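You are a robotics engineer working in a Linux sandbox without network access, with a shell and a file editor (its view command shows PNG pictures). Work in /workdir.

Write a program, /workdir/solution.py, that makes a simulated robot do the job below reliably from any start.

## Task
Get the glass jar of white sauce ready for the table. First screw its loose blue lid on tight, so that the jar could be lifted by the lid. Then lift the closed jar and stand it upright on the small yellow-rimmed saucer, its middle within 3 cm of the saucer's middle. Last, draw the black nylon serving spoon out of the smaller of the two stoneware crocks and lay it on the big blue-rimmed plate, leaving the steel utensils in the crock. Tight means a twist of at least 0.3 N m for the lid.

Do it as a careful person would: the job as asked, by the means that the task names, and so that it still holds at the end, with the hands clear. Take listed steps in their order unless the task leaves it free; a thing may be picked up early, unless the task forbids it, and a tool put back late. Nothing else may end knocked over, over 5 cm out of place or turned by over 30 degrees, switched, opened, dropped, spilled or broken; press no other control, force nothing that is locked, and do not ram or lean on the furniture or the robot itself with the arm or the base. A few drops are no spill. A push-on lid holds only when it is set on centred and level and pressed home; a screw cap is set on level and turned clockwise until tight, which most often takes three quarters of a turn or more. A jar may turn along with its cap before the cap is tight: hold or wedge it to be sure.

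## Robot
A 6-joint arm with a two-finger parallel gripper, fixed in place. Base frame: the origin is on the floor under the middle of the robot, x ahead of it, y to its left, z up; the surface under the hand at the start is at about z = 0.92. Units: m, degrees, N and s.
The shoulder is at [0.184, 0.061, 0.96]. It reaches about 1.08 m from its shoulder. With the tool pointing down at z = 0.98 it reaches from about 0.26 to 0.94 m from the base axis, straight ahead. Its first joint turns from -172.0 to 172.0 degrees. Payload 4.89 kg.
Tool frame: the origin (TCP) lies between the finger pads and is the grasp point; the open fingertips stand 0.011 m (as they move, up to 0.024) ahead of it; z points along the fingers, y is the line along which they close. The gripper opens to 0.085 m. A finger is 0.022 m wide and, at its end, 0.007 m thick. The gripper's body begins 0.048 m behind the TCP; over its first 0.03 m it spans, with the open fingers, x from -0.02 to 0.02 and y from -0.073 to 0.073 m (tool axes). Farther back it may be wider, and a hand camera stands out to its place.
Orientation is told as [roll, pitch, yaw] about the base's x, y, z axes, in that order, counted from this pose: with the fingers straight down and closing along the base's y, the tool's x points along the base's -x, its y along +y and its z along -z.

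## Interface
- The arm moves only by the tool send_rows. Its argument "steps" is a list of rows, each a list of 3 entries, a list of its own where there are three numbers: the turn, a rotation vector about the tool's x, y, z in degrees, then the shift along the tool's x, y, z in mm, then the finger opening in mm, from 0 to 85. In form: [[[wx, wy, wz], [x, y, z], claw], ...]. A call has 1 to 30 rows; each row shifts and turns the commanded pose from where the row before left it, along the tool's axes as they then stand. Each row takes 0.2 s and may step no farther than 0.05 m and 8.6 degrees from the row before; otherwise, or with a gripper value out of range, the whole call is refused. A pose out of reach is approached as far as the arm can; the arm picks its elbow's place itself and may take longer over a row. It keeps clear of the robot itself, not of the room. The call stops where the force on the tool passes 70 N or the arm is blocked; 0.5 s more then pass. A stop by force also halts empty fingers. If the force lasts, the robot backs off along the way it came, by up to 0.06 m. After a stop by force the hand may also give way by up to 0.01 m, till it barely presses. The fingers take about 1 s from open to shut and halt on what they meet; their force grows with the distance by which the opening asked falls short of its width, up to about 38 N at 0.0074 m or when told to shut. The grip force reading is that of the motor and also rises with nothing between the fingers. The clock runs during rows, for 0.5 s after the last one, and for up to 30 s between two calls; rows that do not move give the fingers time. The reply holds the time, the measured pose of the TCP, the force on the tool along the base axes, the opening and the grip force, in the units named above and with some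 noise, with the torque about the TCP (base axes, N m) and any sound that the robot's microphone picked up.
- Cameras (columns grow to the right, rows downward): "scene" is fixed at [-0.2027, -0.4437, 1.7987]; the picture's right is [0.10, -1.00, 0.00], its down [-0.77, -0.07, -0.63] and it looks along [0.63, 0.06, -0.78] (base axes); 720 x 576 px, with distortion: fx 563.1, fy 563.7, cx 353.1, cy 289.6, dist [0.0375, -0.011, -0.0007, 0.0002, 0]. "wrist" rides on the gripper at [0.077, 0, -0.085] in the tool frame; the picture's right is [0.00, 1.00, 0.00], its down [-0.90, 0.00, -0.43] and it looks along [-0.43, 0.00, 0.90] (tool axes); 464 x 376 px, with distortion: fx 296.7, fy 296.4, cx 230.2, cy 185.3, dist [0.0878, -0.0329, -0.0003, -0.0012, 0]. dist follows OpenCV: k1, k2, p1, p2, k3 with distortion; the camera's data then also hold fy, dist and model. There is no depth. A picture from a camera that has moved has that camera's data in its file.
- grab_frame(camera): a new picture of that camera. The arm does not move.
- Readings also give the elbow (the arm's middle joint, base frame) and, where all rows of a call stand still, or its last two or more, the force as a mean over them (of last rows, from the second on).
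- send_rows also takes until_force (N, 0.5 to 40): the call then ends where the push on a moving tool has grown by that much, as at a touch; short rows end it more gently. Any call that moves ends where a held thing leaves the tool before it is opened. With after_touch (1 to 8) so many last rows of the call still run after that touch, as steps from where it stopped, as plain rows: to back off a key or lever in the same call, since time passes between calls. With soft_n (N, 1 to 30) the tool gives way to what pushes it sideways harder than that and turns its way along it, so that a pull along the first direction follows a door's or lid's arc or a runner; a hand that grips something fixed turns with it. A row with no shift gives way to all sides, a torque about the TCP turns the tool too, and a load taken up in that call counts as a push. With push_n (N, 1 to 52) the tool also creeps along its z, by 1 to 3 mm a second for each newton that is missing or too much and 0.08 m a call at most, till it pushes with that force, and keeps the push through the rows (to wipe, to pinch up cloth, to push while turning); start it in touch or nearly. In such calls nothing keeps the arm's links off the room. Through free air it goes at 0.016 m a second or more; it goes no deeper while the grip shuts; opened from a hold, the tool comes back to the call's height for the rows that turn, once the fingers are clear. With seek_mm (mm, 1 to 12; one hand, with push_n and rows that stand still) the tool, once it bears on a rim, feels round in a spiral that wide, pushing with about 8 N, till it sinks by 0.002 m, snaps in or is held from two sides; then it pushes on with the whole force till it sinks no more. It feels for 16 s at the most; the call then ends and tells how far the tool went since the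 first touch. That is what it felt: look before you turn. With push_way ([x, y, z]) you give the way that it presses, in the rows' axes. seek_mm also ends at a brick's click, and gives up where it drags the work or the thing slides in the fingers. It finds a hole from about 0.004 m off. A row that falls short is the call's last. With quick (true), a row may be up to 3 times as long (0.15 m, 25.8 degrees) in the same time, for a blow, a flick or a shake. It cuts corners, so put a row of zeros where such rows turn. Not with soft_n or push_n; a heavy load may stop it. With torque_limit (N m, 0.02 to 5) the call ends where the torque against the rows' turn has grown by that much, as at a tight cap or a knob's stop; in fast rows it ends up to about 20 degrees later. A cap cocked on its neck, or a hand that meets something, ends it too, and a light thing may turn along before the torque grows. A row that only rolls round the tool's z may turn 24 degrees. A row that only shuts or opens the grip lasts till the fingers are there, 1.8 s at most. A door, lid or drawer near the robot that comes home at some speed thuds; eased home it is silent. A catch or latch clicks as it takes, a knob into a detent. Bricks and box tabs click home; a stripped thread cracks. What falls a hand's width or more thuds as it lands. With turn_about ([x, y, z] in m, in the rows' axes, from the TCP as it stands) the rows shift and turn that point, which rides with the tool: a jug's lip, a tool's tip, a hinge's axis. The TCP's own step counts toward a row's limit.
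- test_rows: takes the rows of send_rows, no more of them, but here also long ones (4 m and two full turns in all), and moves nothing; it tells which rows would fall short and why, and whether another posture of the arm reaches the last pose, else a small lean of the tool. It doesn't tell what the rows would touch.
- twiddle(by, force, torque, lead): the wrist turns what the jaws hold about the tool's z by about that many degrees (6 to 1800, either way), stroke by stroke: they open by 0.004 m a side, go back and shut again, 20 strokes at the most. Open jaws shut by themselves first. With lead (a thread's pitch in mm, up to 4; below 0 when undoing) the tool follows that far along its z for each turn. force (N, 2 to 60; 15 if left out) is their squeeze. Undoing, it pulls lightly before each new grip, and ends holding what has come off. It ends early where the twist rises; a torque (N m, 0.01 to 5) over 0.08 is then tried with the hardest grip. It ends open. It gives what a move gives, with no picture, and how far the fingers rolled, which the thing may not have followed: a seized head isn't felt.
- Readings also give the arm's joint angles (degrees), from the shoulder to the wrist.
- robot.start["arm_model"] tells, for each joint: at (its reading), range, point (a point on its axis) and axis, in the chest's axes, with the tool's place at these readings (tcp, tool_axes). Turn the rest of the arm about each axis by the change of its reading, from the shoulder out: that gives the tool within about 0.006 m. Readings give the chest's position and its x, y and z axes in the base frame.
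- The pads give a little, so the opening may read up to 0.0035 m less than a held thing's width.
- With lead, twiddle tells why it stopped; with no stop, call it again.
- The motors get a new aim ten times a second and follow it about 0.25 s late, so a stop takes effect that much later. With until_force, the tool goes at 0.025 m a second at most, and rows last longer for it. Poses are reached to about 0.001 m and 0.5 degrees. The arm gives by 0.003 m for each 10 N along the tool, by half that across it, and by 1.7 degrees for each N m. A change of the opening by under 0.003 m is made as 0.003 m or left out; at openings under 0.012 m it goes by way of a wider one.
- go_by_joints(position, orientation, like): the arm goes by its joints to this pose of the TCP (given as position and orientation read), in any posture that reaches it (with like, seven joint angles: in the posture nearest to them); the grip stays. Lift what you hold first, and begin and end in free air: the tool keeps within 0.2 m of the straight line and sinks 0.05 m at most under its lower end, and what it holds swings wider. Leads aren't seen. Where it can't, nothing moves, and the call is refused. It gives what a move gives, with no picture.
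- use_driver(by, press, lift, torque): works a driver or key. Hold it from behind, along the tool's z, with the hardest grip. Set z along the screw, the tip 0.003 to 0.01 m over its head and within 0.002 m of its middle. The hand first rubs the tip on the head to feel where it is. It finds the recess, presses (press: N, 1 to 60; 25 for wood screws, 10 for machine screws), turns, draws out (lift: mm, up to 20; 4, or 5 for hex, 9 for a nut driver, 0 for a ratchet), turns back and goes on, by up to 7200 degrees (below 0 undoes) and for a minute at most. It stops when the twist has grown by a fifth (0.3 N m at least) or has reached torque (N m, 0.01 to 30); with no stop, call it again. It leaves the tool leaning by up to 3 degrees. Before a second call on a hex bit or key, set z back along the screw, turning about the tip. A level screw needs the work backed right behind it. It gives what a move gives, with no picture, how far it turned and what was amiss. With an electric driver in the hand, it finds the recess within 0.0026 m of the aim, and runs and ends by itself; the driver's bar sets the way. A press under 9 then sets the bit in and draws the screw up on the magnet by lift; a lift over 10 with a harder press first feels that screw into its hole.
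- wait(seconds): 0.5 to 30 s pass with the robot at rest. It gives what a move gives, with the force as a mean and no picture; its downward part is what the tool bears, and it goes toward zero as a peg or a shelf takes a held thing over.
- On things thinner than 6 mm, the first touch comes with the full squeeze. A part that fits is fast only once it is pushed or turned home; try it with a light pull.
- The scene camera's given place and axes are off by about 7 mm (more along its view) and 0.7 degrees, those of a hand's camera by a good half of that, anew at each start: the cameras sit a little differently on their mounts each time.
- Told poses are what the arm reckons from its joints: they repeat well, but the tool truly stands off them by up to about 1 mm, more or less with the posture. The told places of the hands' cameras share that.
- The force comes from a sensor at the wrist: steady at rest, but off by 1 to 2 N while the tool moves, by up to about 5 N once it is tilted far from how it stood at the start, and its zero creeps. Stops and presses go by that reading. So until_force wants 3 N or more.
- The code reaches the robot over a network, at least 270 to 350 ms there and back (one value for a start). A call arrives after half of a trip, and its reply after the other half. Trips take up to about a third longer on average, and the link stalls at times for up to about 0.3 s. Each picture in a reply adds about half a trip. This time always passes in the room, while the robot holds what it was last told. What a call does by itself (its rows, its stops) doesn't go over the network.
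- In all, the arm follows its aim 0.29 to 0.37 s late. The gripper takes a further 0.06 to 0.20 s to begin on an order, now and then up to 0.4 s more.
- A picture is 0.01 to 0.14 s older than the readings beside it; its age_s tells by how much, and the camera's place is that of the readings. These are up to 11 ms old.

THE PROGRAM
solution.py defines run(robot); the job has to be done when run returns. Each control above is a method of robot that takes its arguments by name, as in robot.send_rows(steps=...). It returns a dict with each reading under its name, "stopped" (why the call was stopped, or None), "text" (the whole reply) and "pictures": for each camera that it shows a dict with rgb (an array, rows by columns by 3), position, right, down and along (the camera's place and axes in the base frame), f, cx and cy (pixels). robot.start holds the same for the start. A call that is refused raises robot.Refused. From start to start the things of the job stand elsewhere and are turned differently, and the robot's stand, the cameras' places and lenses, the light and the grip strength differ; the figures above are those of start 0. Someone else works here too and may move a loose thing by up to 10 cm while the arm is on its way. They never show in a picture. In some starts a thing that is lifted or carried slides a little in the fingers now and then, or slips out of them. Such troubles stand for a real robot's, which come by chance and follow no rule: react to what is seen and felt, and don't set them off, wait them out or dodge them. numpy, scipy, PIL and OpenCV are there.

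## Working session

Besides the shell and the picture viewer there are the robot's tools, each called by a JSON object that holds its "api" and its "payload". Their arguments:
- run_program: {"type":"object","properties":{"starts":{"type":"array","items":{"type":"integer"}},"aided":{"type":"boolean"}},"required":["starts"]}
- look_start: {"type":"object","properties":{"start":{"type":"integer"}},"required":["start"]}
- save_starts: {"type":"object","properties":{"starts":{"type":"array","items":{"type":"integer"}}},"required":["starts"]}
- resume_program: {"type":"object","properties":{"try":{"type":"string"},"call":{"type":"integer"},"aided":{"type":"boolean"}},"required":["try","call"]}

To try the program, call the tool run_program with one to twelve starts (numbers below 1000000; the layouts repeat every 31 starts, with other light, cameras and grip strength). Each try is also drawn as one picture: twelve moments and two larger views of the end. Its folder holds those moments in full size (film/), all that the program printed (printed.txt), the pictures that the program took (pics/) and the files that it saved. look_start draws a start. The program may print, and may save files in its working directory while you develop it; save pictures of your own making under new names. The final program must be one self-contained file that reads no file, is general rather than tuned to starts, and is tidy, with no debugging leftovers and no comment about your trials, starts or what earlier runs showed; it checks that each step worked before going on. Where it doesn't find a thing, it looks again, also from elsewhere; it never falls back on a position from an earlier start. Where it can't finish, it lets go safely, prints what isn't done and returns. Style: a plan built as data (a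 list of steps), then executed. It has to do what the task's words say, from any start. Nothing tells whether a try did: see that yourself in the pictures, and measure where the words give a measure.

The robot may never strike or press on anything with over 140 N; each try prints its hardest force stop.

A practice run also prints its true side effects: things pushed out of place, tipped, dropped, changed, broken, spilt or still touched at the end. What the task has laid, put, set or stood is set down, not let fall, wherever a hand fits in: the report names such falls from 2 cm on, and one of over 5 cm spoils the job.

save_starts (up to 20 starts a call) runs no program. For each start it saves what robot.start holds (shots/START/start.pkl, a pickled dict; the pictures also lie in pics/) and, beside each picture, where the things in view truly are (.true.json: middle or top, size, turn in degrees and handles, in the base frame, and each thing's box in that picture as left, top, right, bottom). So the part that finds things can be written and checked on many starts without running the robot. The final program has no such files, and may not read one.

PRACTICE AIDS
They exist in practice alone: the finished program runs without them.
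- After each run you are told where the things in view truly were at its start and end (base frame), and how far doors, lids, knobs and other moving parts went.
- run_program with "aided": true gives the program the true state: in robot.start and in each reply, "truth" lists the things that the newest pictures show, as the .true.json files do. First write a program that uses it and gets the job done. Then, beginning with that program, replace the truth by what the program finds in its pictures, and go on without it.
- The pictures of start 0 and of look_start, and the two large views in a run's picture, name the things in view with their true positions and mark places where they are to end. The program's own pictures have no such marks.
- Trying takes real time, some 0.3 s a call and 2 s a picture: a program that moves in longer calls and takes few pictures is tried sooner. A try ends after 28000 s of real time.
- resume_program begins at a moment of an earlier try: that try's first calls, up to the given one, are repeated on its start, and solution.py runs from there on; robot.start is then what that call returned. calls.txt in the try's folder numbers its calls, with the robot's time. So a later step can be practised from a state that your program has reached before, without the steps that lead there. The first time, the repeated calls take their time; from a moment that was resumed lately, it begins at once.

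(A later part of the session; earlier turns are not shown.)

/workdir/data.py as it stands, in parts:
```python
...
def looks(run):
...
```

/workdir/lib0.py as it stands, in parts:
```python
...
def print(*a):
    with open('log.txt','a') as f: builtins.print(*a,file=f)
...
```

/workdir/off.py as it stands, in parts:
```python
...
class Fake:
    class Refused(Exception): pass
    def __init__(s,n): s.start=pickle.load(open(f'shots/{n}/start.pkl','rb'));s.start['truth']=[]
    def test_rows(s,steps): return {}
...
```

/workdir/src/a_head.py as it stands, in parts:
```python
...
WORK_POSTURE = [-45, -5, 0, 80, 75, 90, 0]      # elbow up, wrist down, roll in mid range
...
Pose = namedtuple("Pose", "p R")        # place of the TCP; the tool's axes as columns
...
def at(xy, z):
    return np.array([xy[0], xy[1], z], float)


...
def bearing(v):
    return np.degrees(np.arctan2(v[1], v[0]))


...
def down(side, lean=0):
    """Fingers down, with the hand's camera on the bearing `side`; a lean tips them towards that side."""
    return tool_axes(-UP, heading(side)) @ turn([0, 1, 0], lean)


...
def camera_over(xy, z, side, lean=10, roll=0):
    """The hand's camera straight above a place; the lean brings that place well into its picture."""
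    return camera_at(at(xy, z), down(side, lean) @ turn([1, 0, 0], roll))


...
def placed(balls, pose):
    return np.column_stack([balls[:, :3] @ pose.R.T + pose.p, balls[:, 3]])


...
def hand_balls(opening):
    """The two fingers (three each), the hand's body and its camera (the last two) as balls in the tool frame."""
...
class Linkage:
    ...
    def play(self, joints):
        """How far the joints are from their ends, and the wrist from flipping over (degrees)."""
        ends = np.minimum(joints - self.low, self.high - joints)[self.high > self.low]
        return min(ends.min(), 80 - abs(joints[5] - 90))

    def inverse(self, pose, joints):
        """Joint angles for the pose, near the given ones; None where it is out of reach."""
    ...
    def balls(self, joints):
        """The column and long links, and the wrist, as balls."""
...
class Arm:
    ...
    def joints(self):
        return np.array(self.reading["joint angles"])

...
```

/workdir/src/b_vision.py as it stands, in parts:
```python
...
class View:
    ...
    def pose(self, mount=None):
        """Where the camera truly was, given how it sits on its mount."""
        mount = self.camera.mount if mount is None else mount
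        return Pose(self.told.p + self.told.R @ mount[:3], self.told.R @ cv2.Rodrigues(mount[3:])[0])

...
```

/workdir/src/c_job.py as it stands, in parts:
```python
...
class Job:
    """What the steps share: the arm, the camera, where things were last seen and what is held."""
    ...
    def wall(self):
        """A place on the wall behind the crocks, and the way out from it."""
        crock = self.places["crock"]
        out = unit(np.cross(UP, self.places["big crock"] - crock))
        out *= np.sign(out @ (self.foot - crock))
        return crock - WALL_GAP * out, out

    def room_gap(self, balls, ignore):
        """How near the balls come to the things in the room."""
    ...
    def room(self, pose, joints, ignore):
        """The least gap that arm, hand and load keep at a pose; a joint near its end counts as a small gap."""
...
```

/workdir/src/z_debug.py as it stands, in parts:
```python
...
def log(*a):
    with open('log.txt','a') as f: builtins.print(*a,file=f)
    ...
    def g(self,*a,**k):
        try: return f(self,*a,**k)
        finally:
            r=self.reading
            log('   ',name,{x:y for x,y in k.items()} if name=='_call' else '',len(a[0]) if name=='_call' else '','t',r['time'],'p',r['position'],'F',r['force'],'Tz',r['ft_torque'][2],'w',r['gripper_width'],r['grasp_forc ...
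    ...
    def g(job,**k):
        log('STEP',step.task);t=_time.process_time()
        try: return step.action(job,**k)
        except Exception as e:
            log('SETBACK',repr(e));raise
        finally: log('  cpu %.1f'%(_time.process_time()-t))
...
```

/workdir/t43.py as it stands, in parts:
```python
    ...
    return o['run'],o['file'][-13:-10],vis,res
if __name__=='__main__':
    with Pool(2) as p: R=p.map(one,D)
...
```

```bash
cd /workdir && cat shots/338/pics/000_scene.true.json | python3 -c "
import json,sys
d=json.load(sys.stdin)
for t in (d if isinstance(d,list) else d.get('things',d)):
    print(t if not isinstance(t,dict) else {k:v for k,v in t.items() if k!='box'})
"; ls runs/047_start338 runs/047_start338/film; grep -n "class Camera" -A45 src/b_vision.py
```

```text
{'name': 'jar of pasta sauce', 'centre': [0.566, -0.429, 0.999], 'size': [0.076, 0.076, 0.158], 'yaw': -145.0, 'tilt': 0, 'foot_top_z': [0.92, 1.078]}
{'name': 'saucer', 'centre': [0.306, -0.661, 0.929], 'size': [0.14, 0.14, 0.019], 'yaw': -93.0, 'tilt': 0, 'foot_top_z': [0.92, 0.939]}
{'name': 'serving spoon', 'centre': [0.579, -0.661, 1.077], 'size': [0.338, 0.053, 0.009], 'yaw': -130.0, 'tilt': 62, 'foot_top_z': [0.926, 1.228], 'handles': [[0.612, -0.621, 0.981]]}
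{'name': 'dinner plate', 'centre': [0.426, -0.239, 0.932], 'size': [0.25, 0.25, 0.024], 'yaw': 120.0, 'tilt': 0, 'foot_top_z': [0.92, 0.944]}
{'name': 'lid', 'centre': [0.206, -0.359, 0.927], 'size': [0.061, 0.06, 0.014], 'yaw': 135.0, 'tilt': 0, 'foot_top_z': [0.92, 0.934]}
runs/047_start338:
calls.txt
film
film.png
log.txt
looks.jsonl
pics
printed.txt
solution.py

runs/047_start338/film:
00_0s.png
01_11s.png
02_21s.png
03_32s.png
04_46s.png
05_62s.png
06_69s.png
07_81s.png
08_93s.png
09_106s.png
10_123s.png
11_137s.png
365:class Camera:
366-    """The hand's camera, and what is known of how it sits on its mount."""
367-
368-    def __init__(self, robot, arm):
369-        self.robot, self.arm = robot, arm
370-        self.mount = np.zeros(6)
371-
372-    def look(self, load=()):
373-        picture = self.robot.grab_frame(camera="wrist")["pictures"]["wrist"]
374-        return View(picture, self, self.arm.pose, np.vstack([hand_balls(self.arm.width)[:-2], *load]))
375-
376-    def calibrate(self, views, near):
377-        """Fit the mount and the lid's place to views of the lid from several sides; gives that place."""
378-        def residuals(x):
379-            return np.concatenate([misfit(part, at(x[6:], 0), x[:6]) for part in found] + [x[:6] / MOUNT_SPREAD])
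380-
381-        before, places = self.mount, [locate(LID, [view], near) for view in views]
382-        if all(place is not None for place in places):
383-            x = np.r_[before, np.mean(places, 0)[:2]]
384-            for band in BANDS:
385-                found = [edges(LID, view, place, band) for view, place in zip(views, places)]
386-                x = robust_fit(residuals, least_squares(residuals, x, x_scale=0.001).x, 0.001)
387-                self.mount, places = x[:6], [at(x[6:], 0)] * len(views)
388-            misfits = [np.abs(misfit(part, places[0])) for part in found]
389-            if all(np.sum(part < 1) > 50 for part in misfits) and np.all(np.abs(self.mount) < 5 * MOUNT_SPREAD):
390-                return places[0]
391-        self.mount = before
392-        raise Setback("the views of the lid do not agree")
```

View /workdir/shots/338/pics/000_scene.png

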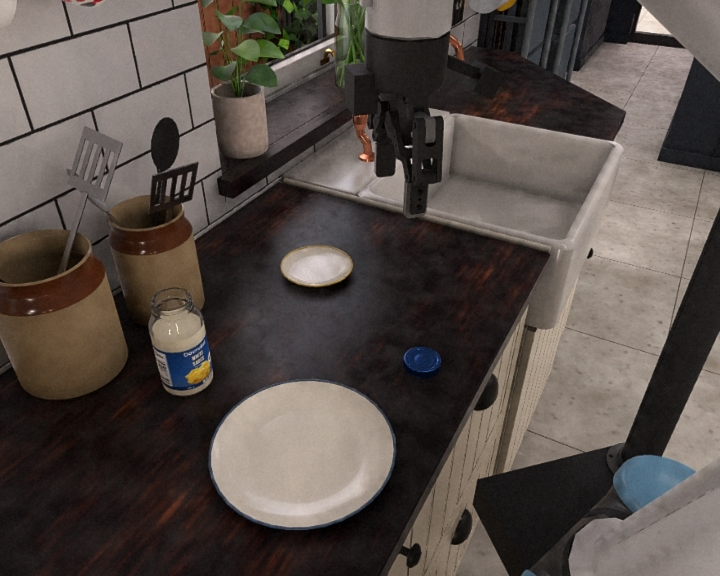

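```bash
cd /workdir && cat > t45.py <<'EOF'
import pickle,types,sys,numpy as np,json
def load():
    src=''.join(open(f'src/{f}.py').read() for f in ('a_head','b_vision','c_job'))
    S=types.ModuleType('S');exec(src,S.__dict__);return S
S=load()
class Fake:
    Refused=RuntimeError
    def __init__(s,n): s.start=pickle.load(open(f'shots/{n}/start.pkl','rb'))
    def test_rows(s,steps): return {}
def mkjob(n,places):
    job=S.Job(Fake(n));job.places={k:S.at(v,0) for k,v in places.items()}
    return job
def put(job,pose,opening):
    arm=job.arm
    q=arm.linkage.inverse(pose,[S.bearing(pose.p-job.foot)-17]+S.WORK_POSTURE[1:])
    arm.reading=dict(arm.reading);arm.reading['joint angles']=list(q);arm.aim=pose;arm.opening=opening
    return q
if __name__=='__main__':
    job=mkjob(338,{'jar':(0.566,-0.429),'crock':(0.589,-0.629),'big crock':(0.734,-0.513),'plate':(0.426,-0.239),'saucer':(0.306,-0.661),'lid':(0.206,-0.359)})
    print(job.foot,job.wall())
    q=put(job,S.Pose(np.array([0.2073,-0.36,1.1304]),S.down(S.bearing(job.foot-job.places['lid']))),0);print(q)
    job.held='lid';job.load=S.LID_LOAD
    place=job.places['jar'];rim_z=S.COUNTER_Z+S.LID_PERCHED_HEIGHT
    for side in range(0,360,20):
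        o=[]
        for P in [S.camera_over(place,S.COUNTER_Z+0.33,side),S.Pose(S.at(place,rim_z+0.027),S.down(side)),S.Pose(S.at(place,rim_z-0.008),S.down(side))]:
            j=job.arm.linkage.inverse(P,[S.bearing(P.p-job.foot)-17]+S.WORK_POSTURE[1:])
            if j is None: o.append('none');continue
            links,wrist=job.arm.linkage.balls(j);hand=S.placed(S.hand_balls(0),P)
            o.append('room %.3f (hand %.3f wrist %.3f links %.3f play %.0f) '%(job.room(P,j,('jar',)),job.room_gap(hand,('jar',)),job.room_gap(wrist,('jar',)),job.room_gap(links,('jar',)),job.arm.linkage.play(j)))
        print(side,*o)
EOF
python3 t45.py
```

```text
[0.0601 0.0002 0.    ] (array([ 0.64209908, -0.69537385,  0.        ]), array([-0.62469505,  0.78086881,  0.        ]))
[-87.90854678 -17.33139288   0.         106.33406525  88.99630412
  90.00594766 -20.01161682]
0 room 0.037 (hand 0.037 wrist 0.070 links 0.208 play 55)  room -0.028 (hand -0.028 wrist 0.018 links 0.145 play 47)  room -0.028 (hand -0.028 wrist 0.018 links 0.125 play 47) 
20 room 0.016 (hand 0.016 wrist 0.046 links 0.203 play 70)  room -0.004 (hand -0.004 wrist 0.018 links 0.145 play 65)  room -0.004 (hand -0.004 wrist 0.018 links 0.125 play 67) 
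40 room -0.008 (hand -0.008 wrist 0.022 links 0.192 play 62)  room 0.010 (hand 0.010 wrist 0.018 links 0.145 play 65)  room 0.010 (hand 0.010 wrist 0.018 links 0.125 play 70) 
60 room -0.022 (hand -0.022 wrist 0.007 links 0.156 play 53)  room 0.006 (hand 0.006 wrist 0.018 links 0.145 play 65)  room 0.006 (hand 0.006 wrist 0.018 links 0.125 play 70) 
80 room -0.030 (hand -0.030 wrist 0.003 links 0.121 play 43)  room 0.008 (hand 0.008 wrist 0.018 links 0.145 play 65)  room 0.008 (hand 0.008 wrist 0.018 links 0.125 play 70) 
100 room -0.035 (hand -0.035 wrist -0.010 links 0.094 play 34)  room 0.016 (hand 0.016 wrist 0.018 links 0.145 play 65)  room 0.016 (hand 0.016 wrist 0.018 links 0.125 play 70) 
120 room -0.036 (hand -0.036 wrist -0.027 links 0.077 play 28)  room 0.018 (hand 0.023 wrist 0.018 links 0.145 play 65)  room 0.018 (hand 0.023 wrist 0.018 links 0.125 play 70) 
140 room -0.045 (hand -0.045 wrist -0.027 links 0.071 play 25)  room 0.018 (hand 0.023 wrist 0.018 links 0.145 play 65)  room 0.018 (hand 0.023 wrist 0.018 links 0.125 play 70) 
160 room -0.048 (hand -0.048 wrist -0.028 links 0.079 play 29)  room 0.018 (hand 0.023 wrist 0.018 links 0.145 play 65)  room 0.018 (hand 0.023 wrist 0.018 links 0.125 play 70) 
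180 room -0.037 (hand -0.037 wrist -0.027 links 0.097 play 36)  room 0.018 (hand 0.020 wrist 0.018 links 0.145 play 65)  room 0.018 (hand 0.023 wrist 0.018 links 0.125 play 70) 
200 room -0.030 (hand -0.030 wrist -0.018 links 0.125 play 45)  room 0.018 (hand 0.019 wrist 0.018 links 0.145 play 65)  room 0.018 (hand 0.019 wrist 0.018 links 0.125 play 70) 
220 room -0.010 (hand -0.010 wrist 0.007 links 0.151 play 54)  room 0.010 (hand 0.010 wrist 0.018 links 0.145 play 65)  room 0.010 (hand 0.010 wrist 0.018 links 0.125 play 70) 
240 room 0.018 (hand 0.018 wrist 0.035 links 0.177 play 63)  room -0.004 (hand -0.004 wrist 0.018 links 0.145 play 63)  room -0.004 (hand -0.004 wrist 0.018 links 0.125 play 63) 
260 room 0.039 (hand 0.039 wrist 0.060 links 0.200 play 50)  room -0.023 (hand -0.023 wrist 0.018 links 0.145 play 43)  room -0.023 (hand -0.023 wrist 0.018 links 0.125 play 43) 
280 room 0.038 (hand 0.038 wrist 0.081 links 0.219 play 28)  room -0.028 (hand -0.028 wrist 0.018 links 0.145 play 23)  room -0.028 (hand -0.028 wrist 0.018 links 0.125 play 23) 
300 room 0.011 (hand 0.037 wrist 0.095 links 0.231 play 4)  room -0.020 (hand -0.020 wrist 0.018 links 0.145 play 3)  room -0.020 (hand -0.020 wrist 0.018 links 0.125 play 3) 
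320 room 0.022 (hand 0.037 wrist 0.104 links 0.222 play 9)  room -0.038 (hand -0.038 wrist 0.018 links 0.145 play 7)  room -0.038 (hand -0.038 wrist 0.018 links 0.125 play 7) 
340 room 0.037 (hand 0.037 wrist 0.092 links 0.214 play 32)  room -0.041 (hand -0.041 wrist 0.018 links 0.145 play 27)  room -0.041 (hand -0.041 wrist 0.018 links 0.125 play 27) 
```

```bash
cd /workdir && sed -n 1,364p src/b_vision.py
```

```text
# ---------------------------------------------------------------- seeing

# A round, upright thing: the map in which it stands out, and the lower and the upper rim of its
# outline in pictures, as (radius, height over the counter).
Shape = namedtuple("Shape", "tone lower upper")

LID = Shape("blue", (0.0294, -0.003), (0.0292, 0.0115))
HELD_LID = LID._replace(tone="glossy")          # so close to the camera, glare may turn much of it white
LID_ON_JAR = Shape("blue", (0.0294, 0.1465), (0.0292, 0.161))
JAR = Shape("labelled", (0.037, 0.004), (0.036, 0.11))     # light, blue or printed, where glare is smooth
JAR_MOUTH = Shape("bright", (0.024, 0.14), (0.024, 0.14))
SAUCER = Shape("bright", (0.0695, 0.014), (0.0695, 0.014))
PLATE = Shape("bright", (0.1215, 0.02), (0.1215, 0.02))
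CROCK = Shape("tan", (0.064, 0.002), (0.066, 0.15))
BIG_CROCK = Shape("tan", (0.078, 0.002), (0.08, 0.16))

LIKELY = 0.45                           # a thing counts as seen where this share of its outline shows
SPOON_SHAPED = 0.65                     # how well a dark thing on the plate has to match the spoon
STAYING = 0.06                          # a new place has to fit better by this much than the old one
LYING_LIKELY, LYING_SURE = 0.30, 0.38   # how well the spoon's faint outline on the counter has to match
BANDS = (10, 6, 4)                      # pixels within which edges are sought, pass by pass
BLUR = 0.3                              # pixels by which a light thing spreads over a dark ground
HOLD_BIAS = np.array([0.0006, 0, 0])    # a held lid shows this much farther from the camera than it is
MOUNT_SPREAD = np.array([0.004] * 3 + [0.007] * 3)      # how far the camera may sit off (m, rad)


class View:
    """A picture of the hand's camera, as maps in which a step of 1 is a clear contrast."""

    def __init__(self, picture, camera, hand, screen):
        self.camera, self.hand = camera, hand
        self.told = Pose(np.array(picture["position"]),
                         np.column_stack([picture["right"], picture["down"], picture["along"]]))
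        self.K = np.array([[picture["f"], 0, picture["cx"]], [0, picture["fy"], picture["cy"]], [0, 0, 1]])
        self.dist = np.array(picture["dist"], float)
        rgb = cv2.GaussianBlur(np.asarray(picture["rgb"], np.float32), (0, 0), 0.8)
        lit = rgb[rgb.min(2) >= np.median(rgb.min(2))] + 1
        red, green, blue = np.moveaxis(rgb / np.median(lit / lit[:, 1:2], 0), 2, 0)
        self.maps = {"bright": np.log(rgb.max(2) + 15) / 0.45,
                     "blue": np.clip((blue - 1.08 * red - 5) / 22, 0, 1),
                     "tan": (green - blue) / (green + blue + 25) / 0.1,
                     "grey": (blue - red) / (blue + red + 20) / 0.1}
        self.maps["glossy"] = np.maximum(self.maps["blue"], np.clip((rgb[..., 2] - 215) / 25, 0, 1))
        busy = grey_closing(np.minimum(np.hypot(*np.gradient(self.maps["bright"])) / 0.27, 1), 15)
        self.maps["labelled"] = grey_closing(self.maps["bright"], 5) + 2 * (self.maps["blue"] + busy)
        self.sharp = {"bright": [rgb.max(2)], "blue": [blue - red, 0.7 * blue], "tan": [green - blue]}
        self.sharp.update(glossy=self.sharp["blue"], labelled=self.sharp["bright"])
        self.size = np.array(red.shape[::-1])
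        self.clear = self.clear_of(screen)

    def clear_of(self, balls):
        """Which pixels are not covered by these balls (given in the tool frame)."""
        columns, rows = np.meshgrid(*(np.arange(0, n, 4.0) for n in self.size))
        camera = seen_from(self.hand, self.pose())
        rays = self.rays(np.stack([columns, rows], -1)) @ camera.R.T
        rays /= np.linalg.norm(rays, axis=-1, keepdims=True)
        towards = balls[:, :3] - camera.p
        covered = rays @ towards.T > np.sqrt(np.maximum(np.sum(towards ** 2, 1) - balls[:, 3] ** 2, 0))
        return cv2.dilate(covered.any(-1).astype(np.uint8), np.ones((3, 3), np.uint8)) == 0

    def pose(self, mount=None):
        """Where the camera truly was, given how it sits on its mount."""
        mount = self.camera.mount if mount is None else mount
        return Pose(self.told.p + self.told.R @ mount[:3], self.told.R @ cv2.Rodrigues(mount[3:])[0])

    def rays(self, pixels):
        flat = cv2.undistortPoints(pixels.reshape(-1, 1, 2).astype(float), self.K, self.dist).reshape(pixels.shape)
        return np.concatenate([flat, np.ones(flat.shape[:-1] + (1,))], -1)

    def project(self, points):
        """The pixels of these places; far outside the picture for places that the camera cannot see."""
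        pose = self.pose()
        X, Y, Z = np.moveaxis((points - pose.p) @ pose.R, -1, 0)
        x, y = X / np.maximum(Z, 1e-3), Y / np.maximum(Z, 1e-3)
        r2 = np.minimum(x * x + y * y, 2.0)
        k1, k2, p1, p2, k3 = self.dist
        radial = 1 + r2 * (k1 + r2 * (k2 + r2 * k3))
        u = x * radial + 2 * p1 * x * y + p2 * (r2 + 2 * x * x)
        v = y * radial + 2 * p2 * x * y + p1 * (r2 + 2 * y * y)
        return np.stack([u, v], -1) * np.diag(self.K)[:2] + self.K[:2, 2]

    def shows(self, pixels):
        inside = np.all((pixels >= 1) & (pixels < self.size - 2), -1)
        cells = (np.clip(pixels, 0, self.size - 1) / 4).astype(int)
        return inside & self.clear[cells[..., 1], cells[..., 0]]


def sample(image, pixels):
    return map_coordinates(image, [pixels[..., 1], pixels[..., 0]], order=1, mode="nearest")


def outline(shape, places, eye, count):
    """A shape's outline at each place, as seen from the eye.

    Gives, for each of its points, the spot on the axis, the way out from it, the radius there
    and whether it does lie on the outline.
    """
    (r0, z0), (r1, z1) = shape.lower, shape.upper
    offset = (eye - places)[:, None]
    distance, facing = np.hypot(offset[..., 0], offset[..., 1]), np.arctan2(offset[..., 1], offset[..., 0])
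    tangent = np.arccos(np.minimum(r1 / np.maximum(distance, 1e-6), 1))
    around = np.linspace(-np.pi, np.pi, count, endpoint=False) + 0 * tangent
    levels = np.linspace(0, 1, int(count * (z1 - z0) / (8 * r1)) + 2)[1:-1] + 0 * tangent
    angles = facing + np.hstack([around, tangent + 0 * levels, -tangent + 0 * levels])
    share = np.hstack([np.abs(around) >= tangent, levels, levels])
    counts = np.hstack([np.ones(around.shape, bool)] + [(distance > 2 * r1) & (levels > 0)] * 2)
    axis = places[:, None] + (COUNTER_Z + z0 + share * (z1 - z0))[..., None] * UP
    return axis, np.stack([np.cos(angles), np.sin(angles), 0 * angles], -1), r0 + share * (r1 - r0), counts


def likeness(shape, views, places, band, doubt):
    """For each place, the share of the shape's outline there that the pictures bear out."""
    support, seen = np.zeros(len(places)), np.zeros(len(places))
    for view in views:
        middles = view.project(places + (COUNTER_Z + shape.lower[1]) * UP)
        near = np.flatnonzero(np.all(np.abs(middles - view.size / 2) < 0.7 * view.size, 1))
        axis, out, radius, counts = outline(shape, places[near], view.pose().p, 32)
        inner, outer = (view.project(axis + (radius + step)[..., None] * out) for step in (-band, band))
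        counts &= view.shows(inner) & view.shows(outer)
        tone = view.maps[shape.tone]
        support[near] += np.sum(counts * np.clip(sample(tone, inner) - sample(tone, outer), -1, 1), 1)
        seen[near] += counts.sum(1)
    return support / (seen + doubt)


def grid(middle, reach, step):
    x, y = np.meshgrid(*[np.arange(-reach, reach + step / 2, step)] * 2)
    return at(middle, 0) + np.column_stack([x.ravel(), y.ravel(), 0 * x.ravel()])[np.hypot(x, y).ravel() <= reach]


Edges = namedtuple("Edges", "view rays z radius")


def edges(shape, view, place, band):
    """The steepest steps in the picture across the shape's outline, within a band of pixels."""
    eye = view.pose().p
    axis, out, radius, counts = (part[0] for part in outline(shape, place[None], eye, 120))
    steps = np.linspace(-band, band, 41) * np.linalg.norm(axis - eye, axis=1).mean() / view.K[0, 0]
    pixels = view.project(axis[:, None] + (radius[:, None] + steps)[..., None] * out[:, None])
    images = view.sharp[shape.tone] if band == BANDS[-1] else [view.maps[shape.tone]]
    drop = np.max([-np.gradient(sample(image, pixels), axis=1) for image in images], 0)
    peak = np.argmax(drop, 1)
    near_peak = np.abs(np.arange(41) - peak[:, None]) < 50 / band
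    weights = np.maximum(drop - 0.6 * drop.max(1, keepdims=True), 0) * near_peak
    tone = sample(view.maps[shape.tone], pixels)
    counts &= view.shows(pixels).all(1) & (peak > 1) & (peak < 39) & (np.ptp(tone, axis=1) > 0.3) & weights.any(1)
    found = np.sum(pixels * weights[..., None], 1)[counts] / weights[counts].sum(1, keepdims=True)
    rays = view.rays(found) if len(found) else np.zeros((0, 3))
    return Edges(view, rays, axis[counts, 2] - place[2], radius[counts])


def misfit(found, place, mount=None):
    """By how many pixels these edges lie outside the outline of a shape at that place."""
    pose = found.view.pose(mount)
    rays = found.rays @ pose.R.T
    depth = (found.z + place[2] - pose.p[2]) / rays[:, 2]
    spots = pose.p + depth[:, None] * rays - place
    out = spots[:, :2] / np.hypot(spots[:, :1], spots[:, 1:2])
    slant = np.hypot(1, np.sum(out * rays[:, :2], 1) / rays[:, 2])
    return (np.hypot(spots[:, 0], spots[:, 1]) - found.radius) / slant * found.view.K[0, 0] / depth - BLUR


def robust_fit(residuals, first, scale):
    return least_squares(residuals, first, loss="cauchy", f_scale=0.7, x_scale=scale).x


def polish(shape, views, place, free=2):
    """Fit a shape's place (with three free values: its height too) to the edges in the pictures."""
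    place = np.array(place, float)
    for band in BANDS:
        found = [edges(shape, view, place, band) for view in views]
        if sum(len(part.z) for part in found) < 20:
            return None if band == BANDS[0] else place
        place[:free] = robust_fit(lambda x: np.concatenate([misfit(part, np.r_[x, place[free:]]) for part in found]),
                                  place[:free], 0.001)
    return place


def centre_of_rings(shape, views, place):
    """The place about which the rings of a jar, seen from straight above, run most truly."""
    spokes = np.array([heading(angle) for angle in range(0, 360, 5)])
    rings = np.arange(0.018, 0.04, 0.0004)[:, None, None] * spokes + (COUNTER_Z + shape.upper[1]) * UP
    for reach, step in ((0.007, 0.001), (0.001, 0.0002)):
        places = grid(place, reach, step)
        tones = sample(views[0].maps[shape.tone], views[0].project(places[:, None, None] + rings))
        steps = np.clip(np.diff(tones, axis=1), -0.3, 0.3)
        place = places[np.argmax(np.sum(steps.mean(2) ** 2, 1))]
    return place


def locate(shape, views, near):
    """The place of a thing that is thought to stand near the given one; None if it does not show."""
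    places = grid(near, 0.13, 0.004)
    scores = likeness(shape, views, places, 0.006, doubt=8)
    if scores.max() < LIKELY:
        return None
    best = np.argmax(scores + STAYING * (np.linalg.norm(places - at(near, 0), axis=1) < 0.007))
    return (centre_of_rings if shape is JAR_MOUTH else polish)(shape, views, places[best])


def find_crocks(views, foot):
    """The two crocks by name, told apart by which size fits where; empty unless both show."""
    places = grid(foot, 1.05, 0.008)
    small, big = (likeness(shape, views, places, 0.007, doubt=14) for shape in (CROCK, BIG_CROCK))
    here = np.linalg.norm(places - places[np.argmax(small + big)], axis=1) < 0.1
    small, big = max((small * here, big * ~here), (small * ~here, big * here),
                     key=lambda pair: pair[0].max() + pair[1].max())
    found = {"crock": polish(CROCK, views, places[np.argmax(small)]),
             "big crock": polish(BIG_CROCK, views, places[np.argmax(big)])}
    return found if min(small.max(), big.max()) > LIKELY and all(p is not None for p in found.values()) else {}


def on_counter(places, wall, margin=0.0):
    return np.abs((places - wall[0]) @ wall[1] - COUNTER_DEPTH / 2) < COUNTER_DEPTH / 2 + margin


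def find_thing(shape, views, foot, wall, crocks, needed):
    """Search the whole counter, but for where the crocks stand, for a shape."""
    places = grid(foot, 1.0, 0.008)
    places = places[on_counter(places, wall) & (cdist(places, crocks).min(1) > 0.06 + shape.lower[0])]
    scores = likeness(shape, views, places, 0.007, doubt=14)
    return polish(shape, views, places[np.argmax(scores)]) if scores.max() > needed else None


def lid_in_hand(view, depth=None):
    """The middle of the held lid's top in the tool frame, or None; more exact where its depth there is given."""
    upright = Pose(at((0, 0), COUNTER_Z + LID_HEIGHT), TOOL_DOWN)
    camera = seen_from(view.hand, view.told)
    view = copy(view)
    view.hand, view.told = upright, Pose(upright.p + upright.R @ camera.p, upright.R @ camera.R)
    view.clear = view.clear_of(np.array([[0, y, 0.008, 0.015] for y in (-0.036, 0.036)]))
    depths = np.arange(-0.02, 0.018, 0.002) if depth is None else [depth]
    places = np.vstack([grid((0, 0), 0.014, 0.002) - z * UP for z in depths])
    scores = likeness(HELD_LID, [view], places, 0.003, doubt=4)
    place = polish(HELD_LID, [view], places[np.argmax(scores)], free=3 if depth is None else 2)
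    return None if scores.max() < LIKELY or place is None else upright.R.T @ place + HOLD_BIAS


def spoon_likeness(views, bowls, axes, band):
    """How well the pictures bear out a black spoon with its bowl at each place and with these axes."""
    angles = np.linspace(0, 2 * np.pi, 20, endpoint=False)
    circle = np.column_stack([np.cos(angles), np.sin(angles)])
    support, seen = 0.0, 0.0
    for view in views:
        middle = view.project(bowls)[:, None]
        spans = np.swapaxes(axes, 1, 2) * BOWL_HALF[:, None]
        spans = (view.project(bowls[:, None] + spans) - view.project(bowls[:, None] - spans)) / 2
        ellipse = np.linalg.cholesky(np.swapaxes(spans, 1, 2) @ spans + 1e-6 * np.eye(2))
        rim, out = circle @ np.swapaxes(ellipse, 1, 2), circle @ np.linalg.inv(ellipse)
        out /= np.linalg.norm(out, axis=2, keepdims=True)
        inner = middle + rim * (1 - np.minimum(0.7, band / np.sum(rim * out, 2, keepdims=True)))
        outer = middle + rim + band * out
        handle = view.project(bowls[:, None] - np.array([0.05, 0.058, 0.066])[:, None] * axes[:, None, :, 0])
        across = spans[:, :1, ::-1] * [1, -1] / np.linalg.norm(spans[:, :1], axis=2, keepdims=True)
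        across *= band + 0.2 * np.linalg.norm(across @ ellipse, axis=2, keepdims=True)
        inner, outer = np.hstack([inner, handle, handle]), np.hstack([outer, handle + across, handle - across])
        counts = view.shows(inner) & view.shows(outer)
        tone = view.maps["bright"]
        support += np.sum(counts * np.tanh(sample(tone, outer) - sample(tone, inner)), 1)
        seen += counts.sum(1)
    return support / np.maximum(seen, 20 * len(views))


def refit_spoon(views, spoon, spread=0.003):
    """Improve a spoon's pose by trying ever smaller changes to it; gives the score too."""
    chance = np.random.default_rng(0)
    for scale in np.geomspace(1, 0.1, 14):
        changes = chance.normal(size=(400, 6)) * scale * spread * [1, 1, 1, 60, 25, 25]
        changes[0] = 0
        bowls = spoon.p + changes[:, :3]
        axes = spoon.R @ Rotation.from_rotvec(changes[:, 3:]).as_matrix()
        scores = spoon_likeness(views, bowls, axes, band=2.0)
        spoon = Pose(bowls[np.argmax(scores)], axes[np.argmax(scores)])
    return scores.max(), spoon


def find_spoon(views, crock):
    """The black spoon that leans in the crock: the middle of its bowl and its axes (length, width, face)."""
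    places = grid(crock, 0.12, 0.005)
    leaning = (places - crock) * (1 + CROCK_FLOOR_RADIUS / np.linalg.norm(places - crock + 1e-6, axis=1)[:, None])
    reach = SPOON_LENGTH - BOWL_HALF[0]
    rise = np.sqrt(reach ** 2 - np.sum(leaning ** 2, 1))[:, None] * UP
    bowls = places + rise + (COUNTER_Z + 0.008) * UP
    upright = np.array([basis(axis, np.array([1.0, 0, 0])) for axis in leaning + rise])
    tries = [(bowls + lift * UP, upright @ turn([1, 0, 0], roll)) for roll in range(0, 180, 20) for lift in (0, 0.01)]
    bowls, axes = (np.concatenate(part) for part in zip(*tries))
    scores = spoon_likeness(views, bowls, axes, band=4.0)
    fits = []
    for _ in range(3):
        best = np.argmax(scores)
        fits.append(refit_spoon(views, Pose(bowls[best], axes[best]), spread=0.005))
        scores[np.linalg.norm(bowls - bowls[best], axis=1) < 0.025] = -1
    score, spoon = max(fits, key=lambda fit: fit[0])
    return spoon if score > LIKELY + 0.1 else None


def edge_field(image, faint):
    """Which way an image rises, as complex numbers: of length one at sharp edges, shorter at faint ones."""
    along_rows, along_columns = np.gradient(image)
    slope = along_columns + 1j * along_rows
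    return (slope / np.hypot(np.abs(slope), faint)).astype(np.complex64)


def lying(bowl, angle):
    return Pose(bowl, basis(heading(angle), heading(angle + 90)))


def under_spoon(spoon, places):
    """Which of the places lie under the bowl, and which under the handle, of a spoon that lies flat."""
    along, across = (places - spoon.p) @ spoon.R[:, 0], np.abs((places - spoon.p) @ spoon.R[:, 1])
    return (np.hypot(along / BOWL_HALF[0], across / BOWL_HALF[1]) < 1,
            (along < -BOWL_HALF[0]) & (along > BOWL_HALF[0] - SPOON_LENGTH)
            & (across < np.where(along < -SHAFT_END, GRIP_HALF, SHAFT_HALF)))


def find_spoon_on_plate(view, plate):
    """The spoon whose shape best covers what is dark on the white plate; None if it is not there."""
    places = grid(plate, PLATE.upper[0] - 0.01, 0.002) + (COUNTER_Z + PLATE.upper[1] + 0.006) * UP
    places = places[view.shows(view.project(places))]
    tones = sample(view.maps["bright"], view.project(places))
    dark = tones < np.median(tones) - 1.1
    if dark.sum() < 250:
        return None

    def overlap(spoon):
        covered = np.logical_or(*under_spoon(spoon, places))
        return np.sum(covered & dark) / np.sum(covered | dark)

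    middle = places[dark].mean(0)
    angle = bearing(np.linalg.eigh(np.cov(places[dark].T))[1][:, -1])
    spoon = max((lying(middle + shift * heading(way), way) for way in (angle, angle + 180)
                 for shift in np.arange(-0.05, SPOON_LENGTH, 0.003)), key=overlap)
    return spoon if overlap(spoon) > SPOON_SHAPED else None


def find_spoon_on_counter(view, near, wall):
    """The spoon where it lies on the counter: greyer than the reddish wood, and lighter or darker than it.

    The picture is straightened as if seen from above; bowl and handle are tried at every place and turn.
    Gives the best match and its pose.
    """
    cells = np.stack(np.meshgrid(*[0.002 * np.arange(-192, 192)] * 2, [0.0]), -1)[:, :, 0]
    places = at(near, COUNTER_Z + 0.006) + cells
    pixels = view.project(places)
    shown = on_counter(places, wall, margin=0.06) & view.shows(pixels)
    fields = (shown * edge_field(sample(view.maps["grey"], pixels), 0.25),
              shown * edge_field(sample(view.maps["bright"], pixels), 0.08) ** 2)       # squared: either way round
    spectra = [fft2(field - gaussian_filter(field, 5)) for field in fields]

    def match(part):
        rim = np.fft.ifftshift(edge_field(cv2.GaussianBlur(np.float32(part), (0, 0), 0.6), 0.2))
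        return ifft2(sum(spectrum * fft2(stencil).conj() / np.abs(stencil).sum()
                         for spectrum, stencil in zip(spectra, (rim, rim ** 2)))).real

    finds = []
    for angle in range(0, 360, 2):
        spoon = lying(SPOON_MIDDLE * heading(angle), angle)
        scores = np.minimum(*map(match, under_spoon(spoon, cells)))
        finds.append((scores.max(), shifted(spoon, places.reshape(-1, 3)[np.argmax(scores)])))
    return max(finds, key=lambda find: find[0])
```

```bash
cd /workdir && cat src/z_eyes.py src/z_move.py ed.py rep.py; grep -h "crocks \[" runs/0[34]*/log.txt | wc -l
```

```text
import json as _json, inspect as _inspect
TRUE={}
def _note(r):
    seen={}
    for t in r.get('truth') or []: seen.setdefault(t['name'],t)
    for n,t in seen.items():
        if n=='serving spoon' and max(t['size'])<0.33: continue
        if n in TRUE and np.linalg.norm(np.subtract(TRUE[n]['centre'],t['centre']))>0.003: log('     moved',n,TRUE[n]['centre'],t['centre'],t['yaw'],t['tilt'])
        TRUE[n]=t
    return seen
def _look(s,load=()):
    if not TRUE: _note(s.robot.start)
    r=s.robot.grab_frame(camera='wrist');seen=_note(r)
    st=[f.function for f in _inspect.stack()[1:5]];log('  look',st[:3])
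    with open('looks.jsonl','a') as f: f.write(_json.dumps(dict(pos=list(map(float,r['pictures']['wrist']['position'])),stack=st,truth=dict(TRUE),seen=list(seen),p=list(s.arm.pose.p),R=s.arm.pose.R.tolist(),width=s.arm.width,load=np.array(load).tolist(),mount=list(s.mount)))+'\n')
    return View(r['pictures']['wrist'],s,s.arm.pose,np.vstack([hand_balls(s.arm.width)[:-2],*load]))
Camera.look=_look
_NAMES={LID:'lid',LID_ON_JAR:'lid',JAR:'jar of pasta sauce',JAR_MOUTH:'jar of pasta sauce',SAUCER:'saucer',PLATE:'dinner plate'}
_SH={v:k for k,v in globals().items() if isinstance(v,Shape)}
_score=[0]
_lk=likeness
def likeness(*a,**k):
    s=_lk(*a,**k);_score.append(s.max());return s
def _err(shape,p):
    t=TRUE.get(_NAMES.get(shape))
    return '' if t is None or p is None else 'err %s'%(1000*(p-at(t['centre'],0)))[:2].round(1)
def _spy(name):
    f=globals()[name]
    def g(shape,*a,**k):
        p=f(shape,*a,**k);log('     ',name,_SH[shape],'%.2f'%_score[-1],None if p is None else p[:2].round(4),_err(shape,p));return p
    globals()[name]=g
_spy('locate');_spy('find_thing')
_fc=find_crocks
def find_crocks(*a):
    r=_fc(*a);log('      crocks',np.round(_score[-2:],2),{k:v[:2].round(3).tolist() for k,v in r.items()});return r
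_lh=lid_in_hand
def lid_in_hand(v,depth=None):
    h=_lh(v,depth);t=TRUE.get('lid')
    if h is None: log('      hold none');return h
    log('      hold %.2f'%_score[-1],(1000*h).round(1),'' if t is None else 'err %s'%(1000*(h+[0,0,0.007]-v.hand.R.T@(t['centre']-v.hand.p))).round(1));return h
_cal=Camera.calibrate
def _cal2(s,*a):
    p=_cal(s,*a);log('      mount',(1000*s.mount[:3]).round(1),np.degrees(s.mount[3:]).round(2),_err(LID,p));return p
Camera.calibrate=_cal2
_rs=refit_spoon
def refit_spoon(*a,**k):
    r=_rs(*a,**k);log('      spoon %.2f'%r[0],r[1].p.round(3),r[1].R[:,0].round(2),r[1].R[:,1].round(2));return r
def _sperr(sp):
    t=TRUE.get('serving spoon')
    if sp is None or t is None: return str(t and t['centre'])
    m=along_spoon(sp);return '%s %d err %.0f %.0f %s'%(m[:2].round(3),bearing(sp.R[:,0]),1000*gap(m,t['centre']),wrapped(bearing(sp.R[:,0])-t['yaw']),t['centre'])
_fl=find_spoon_on_counter
def find_spoon_on_counter(*a):
    r=_fl(*a);log('      lying %.2f'%r[0],_sperr(r[1]));return r
_fp=find_spoon_on_plate
def find_spoon_on_plate(*a):
    r=_fp(*a);log('      onplate',r is not None,_sperr(r));return r

# ---- development only: pretend that things stood elsewhere when they were last seen
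_rng=np.random.default_rng();_done=set();_sg=Job.sight
def _sg2(job,name,shape,stands,*a,**k):
    key=(name,[f.function for f in _inspect.stack() if f.function in [s.action.__name__ for s in PLAN]][-1])
    if key not in _done and shape is not JAR_MOUTH and _rng.random()<0.6:
        d=_rng.uniform(0.05,0.1)*heading(_rng.uniform(0,360));job.places[name]=job.places[name]+d;log('FORCED MOVE',key,d)
    _done.add(key)
    return _sg(job,name,shape,stands,*a,**k)
Job.sight=_sg2
def sub(f,a,b):
    s=open(f).read();assert s.count(a)==1,(f,a,s.count(a));open(f,'w').write(s.replace(a,b))
def between(f,a,b,new):
    s=open(f).read();i=s.index(a);j=s.index(b,i);open(f,'w').write(s[:i]+new+s[j:])
V,J,H='src/b_vision.py','src/c_job.py','src/a_head.py'
import sys,re,glob
for d in sorted(glob.glob('runs/%s_*'%sys.argv[1]),key=lambda d:int(d.split('start')[1])):
    t=open(d+'/log.txt').read();o=[]
    o.append('find '+'/'.join(m for m in re.findall(r'find_thing \w+ ([\d.]+)',t))+' cr '+re.search(r'crocks (\[.*?\])',t).group(1))
    o.append('hold '+' '.join(re.sub(r'\s+',' ',m) for m in re.findall(r'hold [\d.]+ (\[.*?\])',t)))
    s=t[t.find('STEP set the lid'):]
    o.append('touch '+' '.join(re.findall(r"until_force': 4\}.*?p \[.*?, .*?, (.*?)\]",s))+(' SEEK%d'%s.count('seek_mm') if 'seek_mm' in s else ''))
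    tz=re.findall(r"push_n': 46\} 3 .*?Tz (\S+)",t);o.append('nudges %d %s'%(len(tz),tz[-3:]))
    o.append('spoon w '+' '.join(re.findall(r' w (0.00\d+) 3\d',t[t.find('STEP take hold'):])[:1]))
    print(d[5:],' | '.join(o))
    for l in t.split('\n'):
        if 'SETBACK' in l or ' None' in l: print('      ',l.strip()[:150])
156
```

```bash
cd /workdir && cat > t46.py <<'EOF'
import glob,re,json,numpy as np,pickle
L={}
for d in sorted(glob.glob('runs/0[2-4]*_start*')):
    try: t=open(d+'/log.txt').read()
    except: continue
    n=int(d.split('start')[1]);m=re.findall(r"crocks \[.*?\] (\{'crock.*\})",t)
    if not m: continue
    try: l=[json.loads(x) for x in open(d+'/looks.jsonl')]
    except: continue
    T={}
    for x in l:
        for k,v in x['truth'].items(): T.setdefault(k,v)
    if not all(k in T for k in ('lid','saucer','dinner plate','jar of pasta sauce')): continue
    p=eval(m[-1]);p.update(lid=T['lid']['centre'][:2],saucer=T['saucer']['centre'][:2],plate=T['dinner plate']['centre'][:2],jar=T['jar of pasta sauce']['centre'][:2])
    L.setdefault(n%31,p)
pickle.dump(L,open('layouts.pkl','wb'))
for k in sorted(L):
    p=L[k];g=lambda a,b:np.hypot(*np.subtract(p[a],p[b]))
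    print(k,*['%s %.2f/%.2f'%(a,g(a,'crock'),g(a,'big crock')) for a in ('jar','saucer','plate','lid')])
EOF
python3 t46.py
```

```text
0 jar 0.20/0.32 saucer 0.35/0.52 plate 0.47/0.44 lid 0.49/0.59
1 jar 0.30/0.37 saucer 0.48/0.61 plate 0.46/0.38 lid 0.46/0.52
2 jar 0.27/0.40 saucer 0.51/0.69 plate 0.43/0.41 lid 0.52/0.65
3 jar 0.31/0.43 saucer 0.49/0.66 plate 0.41/0.38 lid 0.47/0.56
4 jar 0.32/0.47 saucer 0.45/0.62 plate 0.32/0.36 lid 0.55/0.68
5 jar 0.21/0.35 saucer 0.45/0.61 plate 0.39/0.36 lid 0.48/0.58
6 jar 0.32/0.40 saucer 0.51/0.65 plate 0.48/0.45 lid 0.48/0.57
7 jar 0.27/0.39 saucer 0.27/0.45 plate 0.47/0.39 lid 0.46/0.52
8 jar 0.32/0.45 saucer 0.57/0.73 plate 0.43/0.37 lid 0.46/0.54
9 jar 0.28/0.32 saucer 0.57/0.71 plate 0.43/0.37 lid 0.46/0.54
10 jar 0.29/0.43 saucer 0.50/0.66 plate 0.32/0.37 lid 0.47/0.59
11 jar 0.25/0.35 saucer 0.35/0.53 plate 0.43/0.40 lid 0.49/0.59
12 jar 0.44/0.53 saucer 0.48/0.64 plate 0.39/0.37 lid 0.43/0.56
13 jar 0.24/0.38 saucer 0.38/0.55 plate 0.34/0.30 lid 0.48/0.58
14 jar 0.28/0.43 saucer 0.60/0.76 plate 0.37/0.36 lid 0.55/0.69
15 jar 0.28/0.32 saucer 0.50/0.65 plate 0.43/0.37 lid 0.46/0.54
16 jar 0.20/0.32 saucer 0.43/0.60 plate 0.42/0.37 lid 0.47/0.55
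17 jar 0.37/0.50 saucer 0.40/0.58 plate 0.44/0.37 lid 0.46/0.53
18 jar 0.33/0.48 saucer 0.46/0.63 plate 0.44/0.45 lid 0.44/0.57
19 jar 0.37/0.47 saucer 0.38/0.55 plate 0.45/0.45 lid 0.46/0.53
20 jar 0.50/0.60 saucer 0.34/0.51 plate 0.45/0.44 lid 0.57/0.70
21 jar 0.31/0.41 saucer 0.55/0.71 plate 0.35/0.32 lid 0.48/0.58
22 jar 0.28/0.38 saucer 0.39/0.56 plate 0.43/0.41 lid 0.56/0.70
23 jar 0.27/0.41 saucer 0.50/0.68 plate 0.36/0.34 lid 0.44/0.57
24 jar 0.27/0.36 saucer 0.45/0.59 plate 0.41/0.38 lid 0.48/0.57
25 jar 0.46/0.59 saucer 0.37/0.55 plate 0.38/0.40 lid 0.56/0.70
26 jar 0.37/0.46 saucer 0.36/0.54 plate 0.46/0.44 lid 0.47/0.55
27 jar 0.25/0.34 saucer 0.50/0.65 plate 0.44/0.37 lid 0.46/0.54
28 jar 0.20/0.19 saucer 0.28/0.45 plate 0.42/0.41 lid 0.47/0.55
29 jar 0.45/0.55 saucer 0.27/0.44 plate 0.34/0.34 lid 0.52/0.64
```

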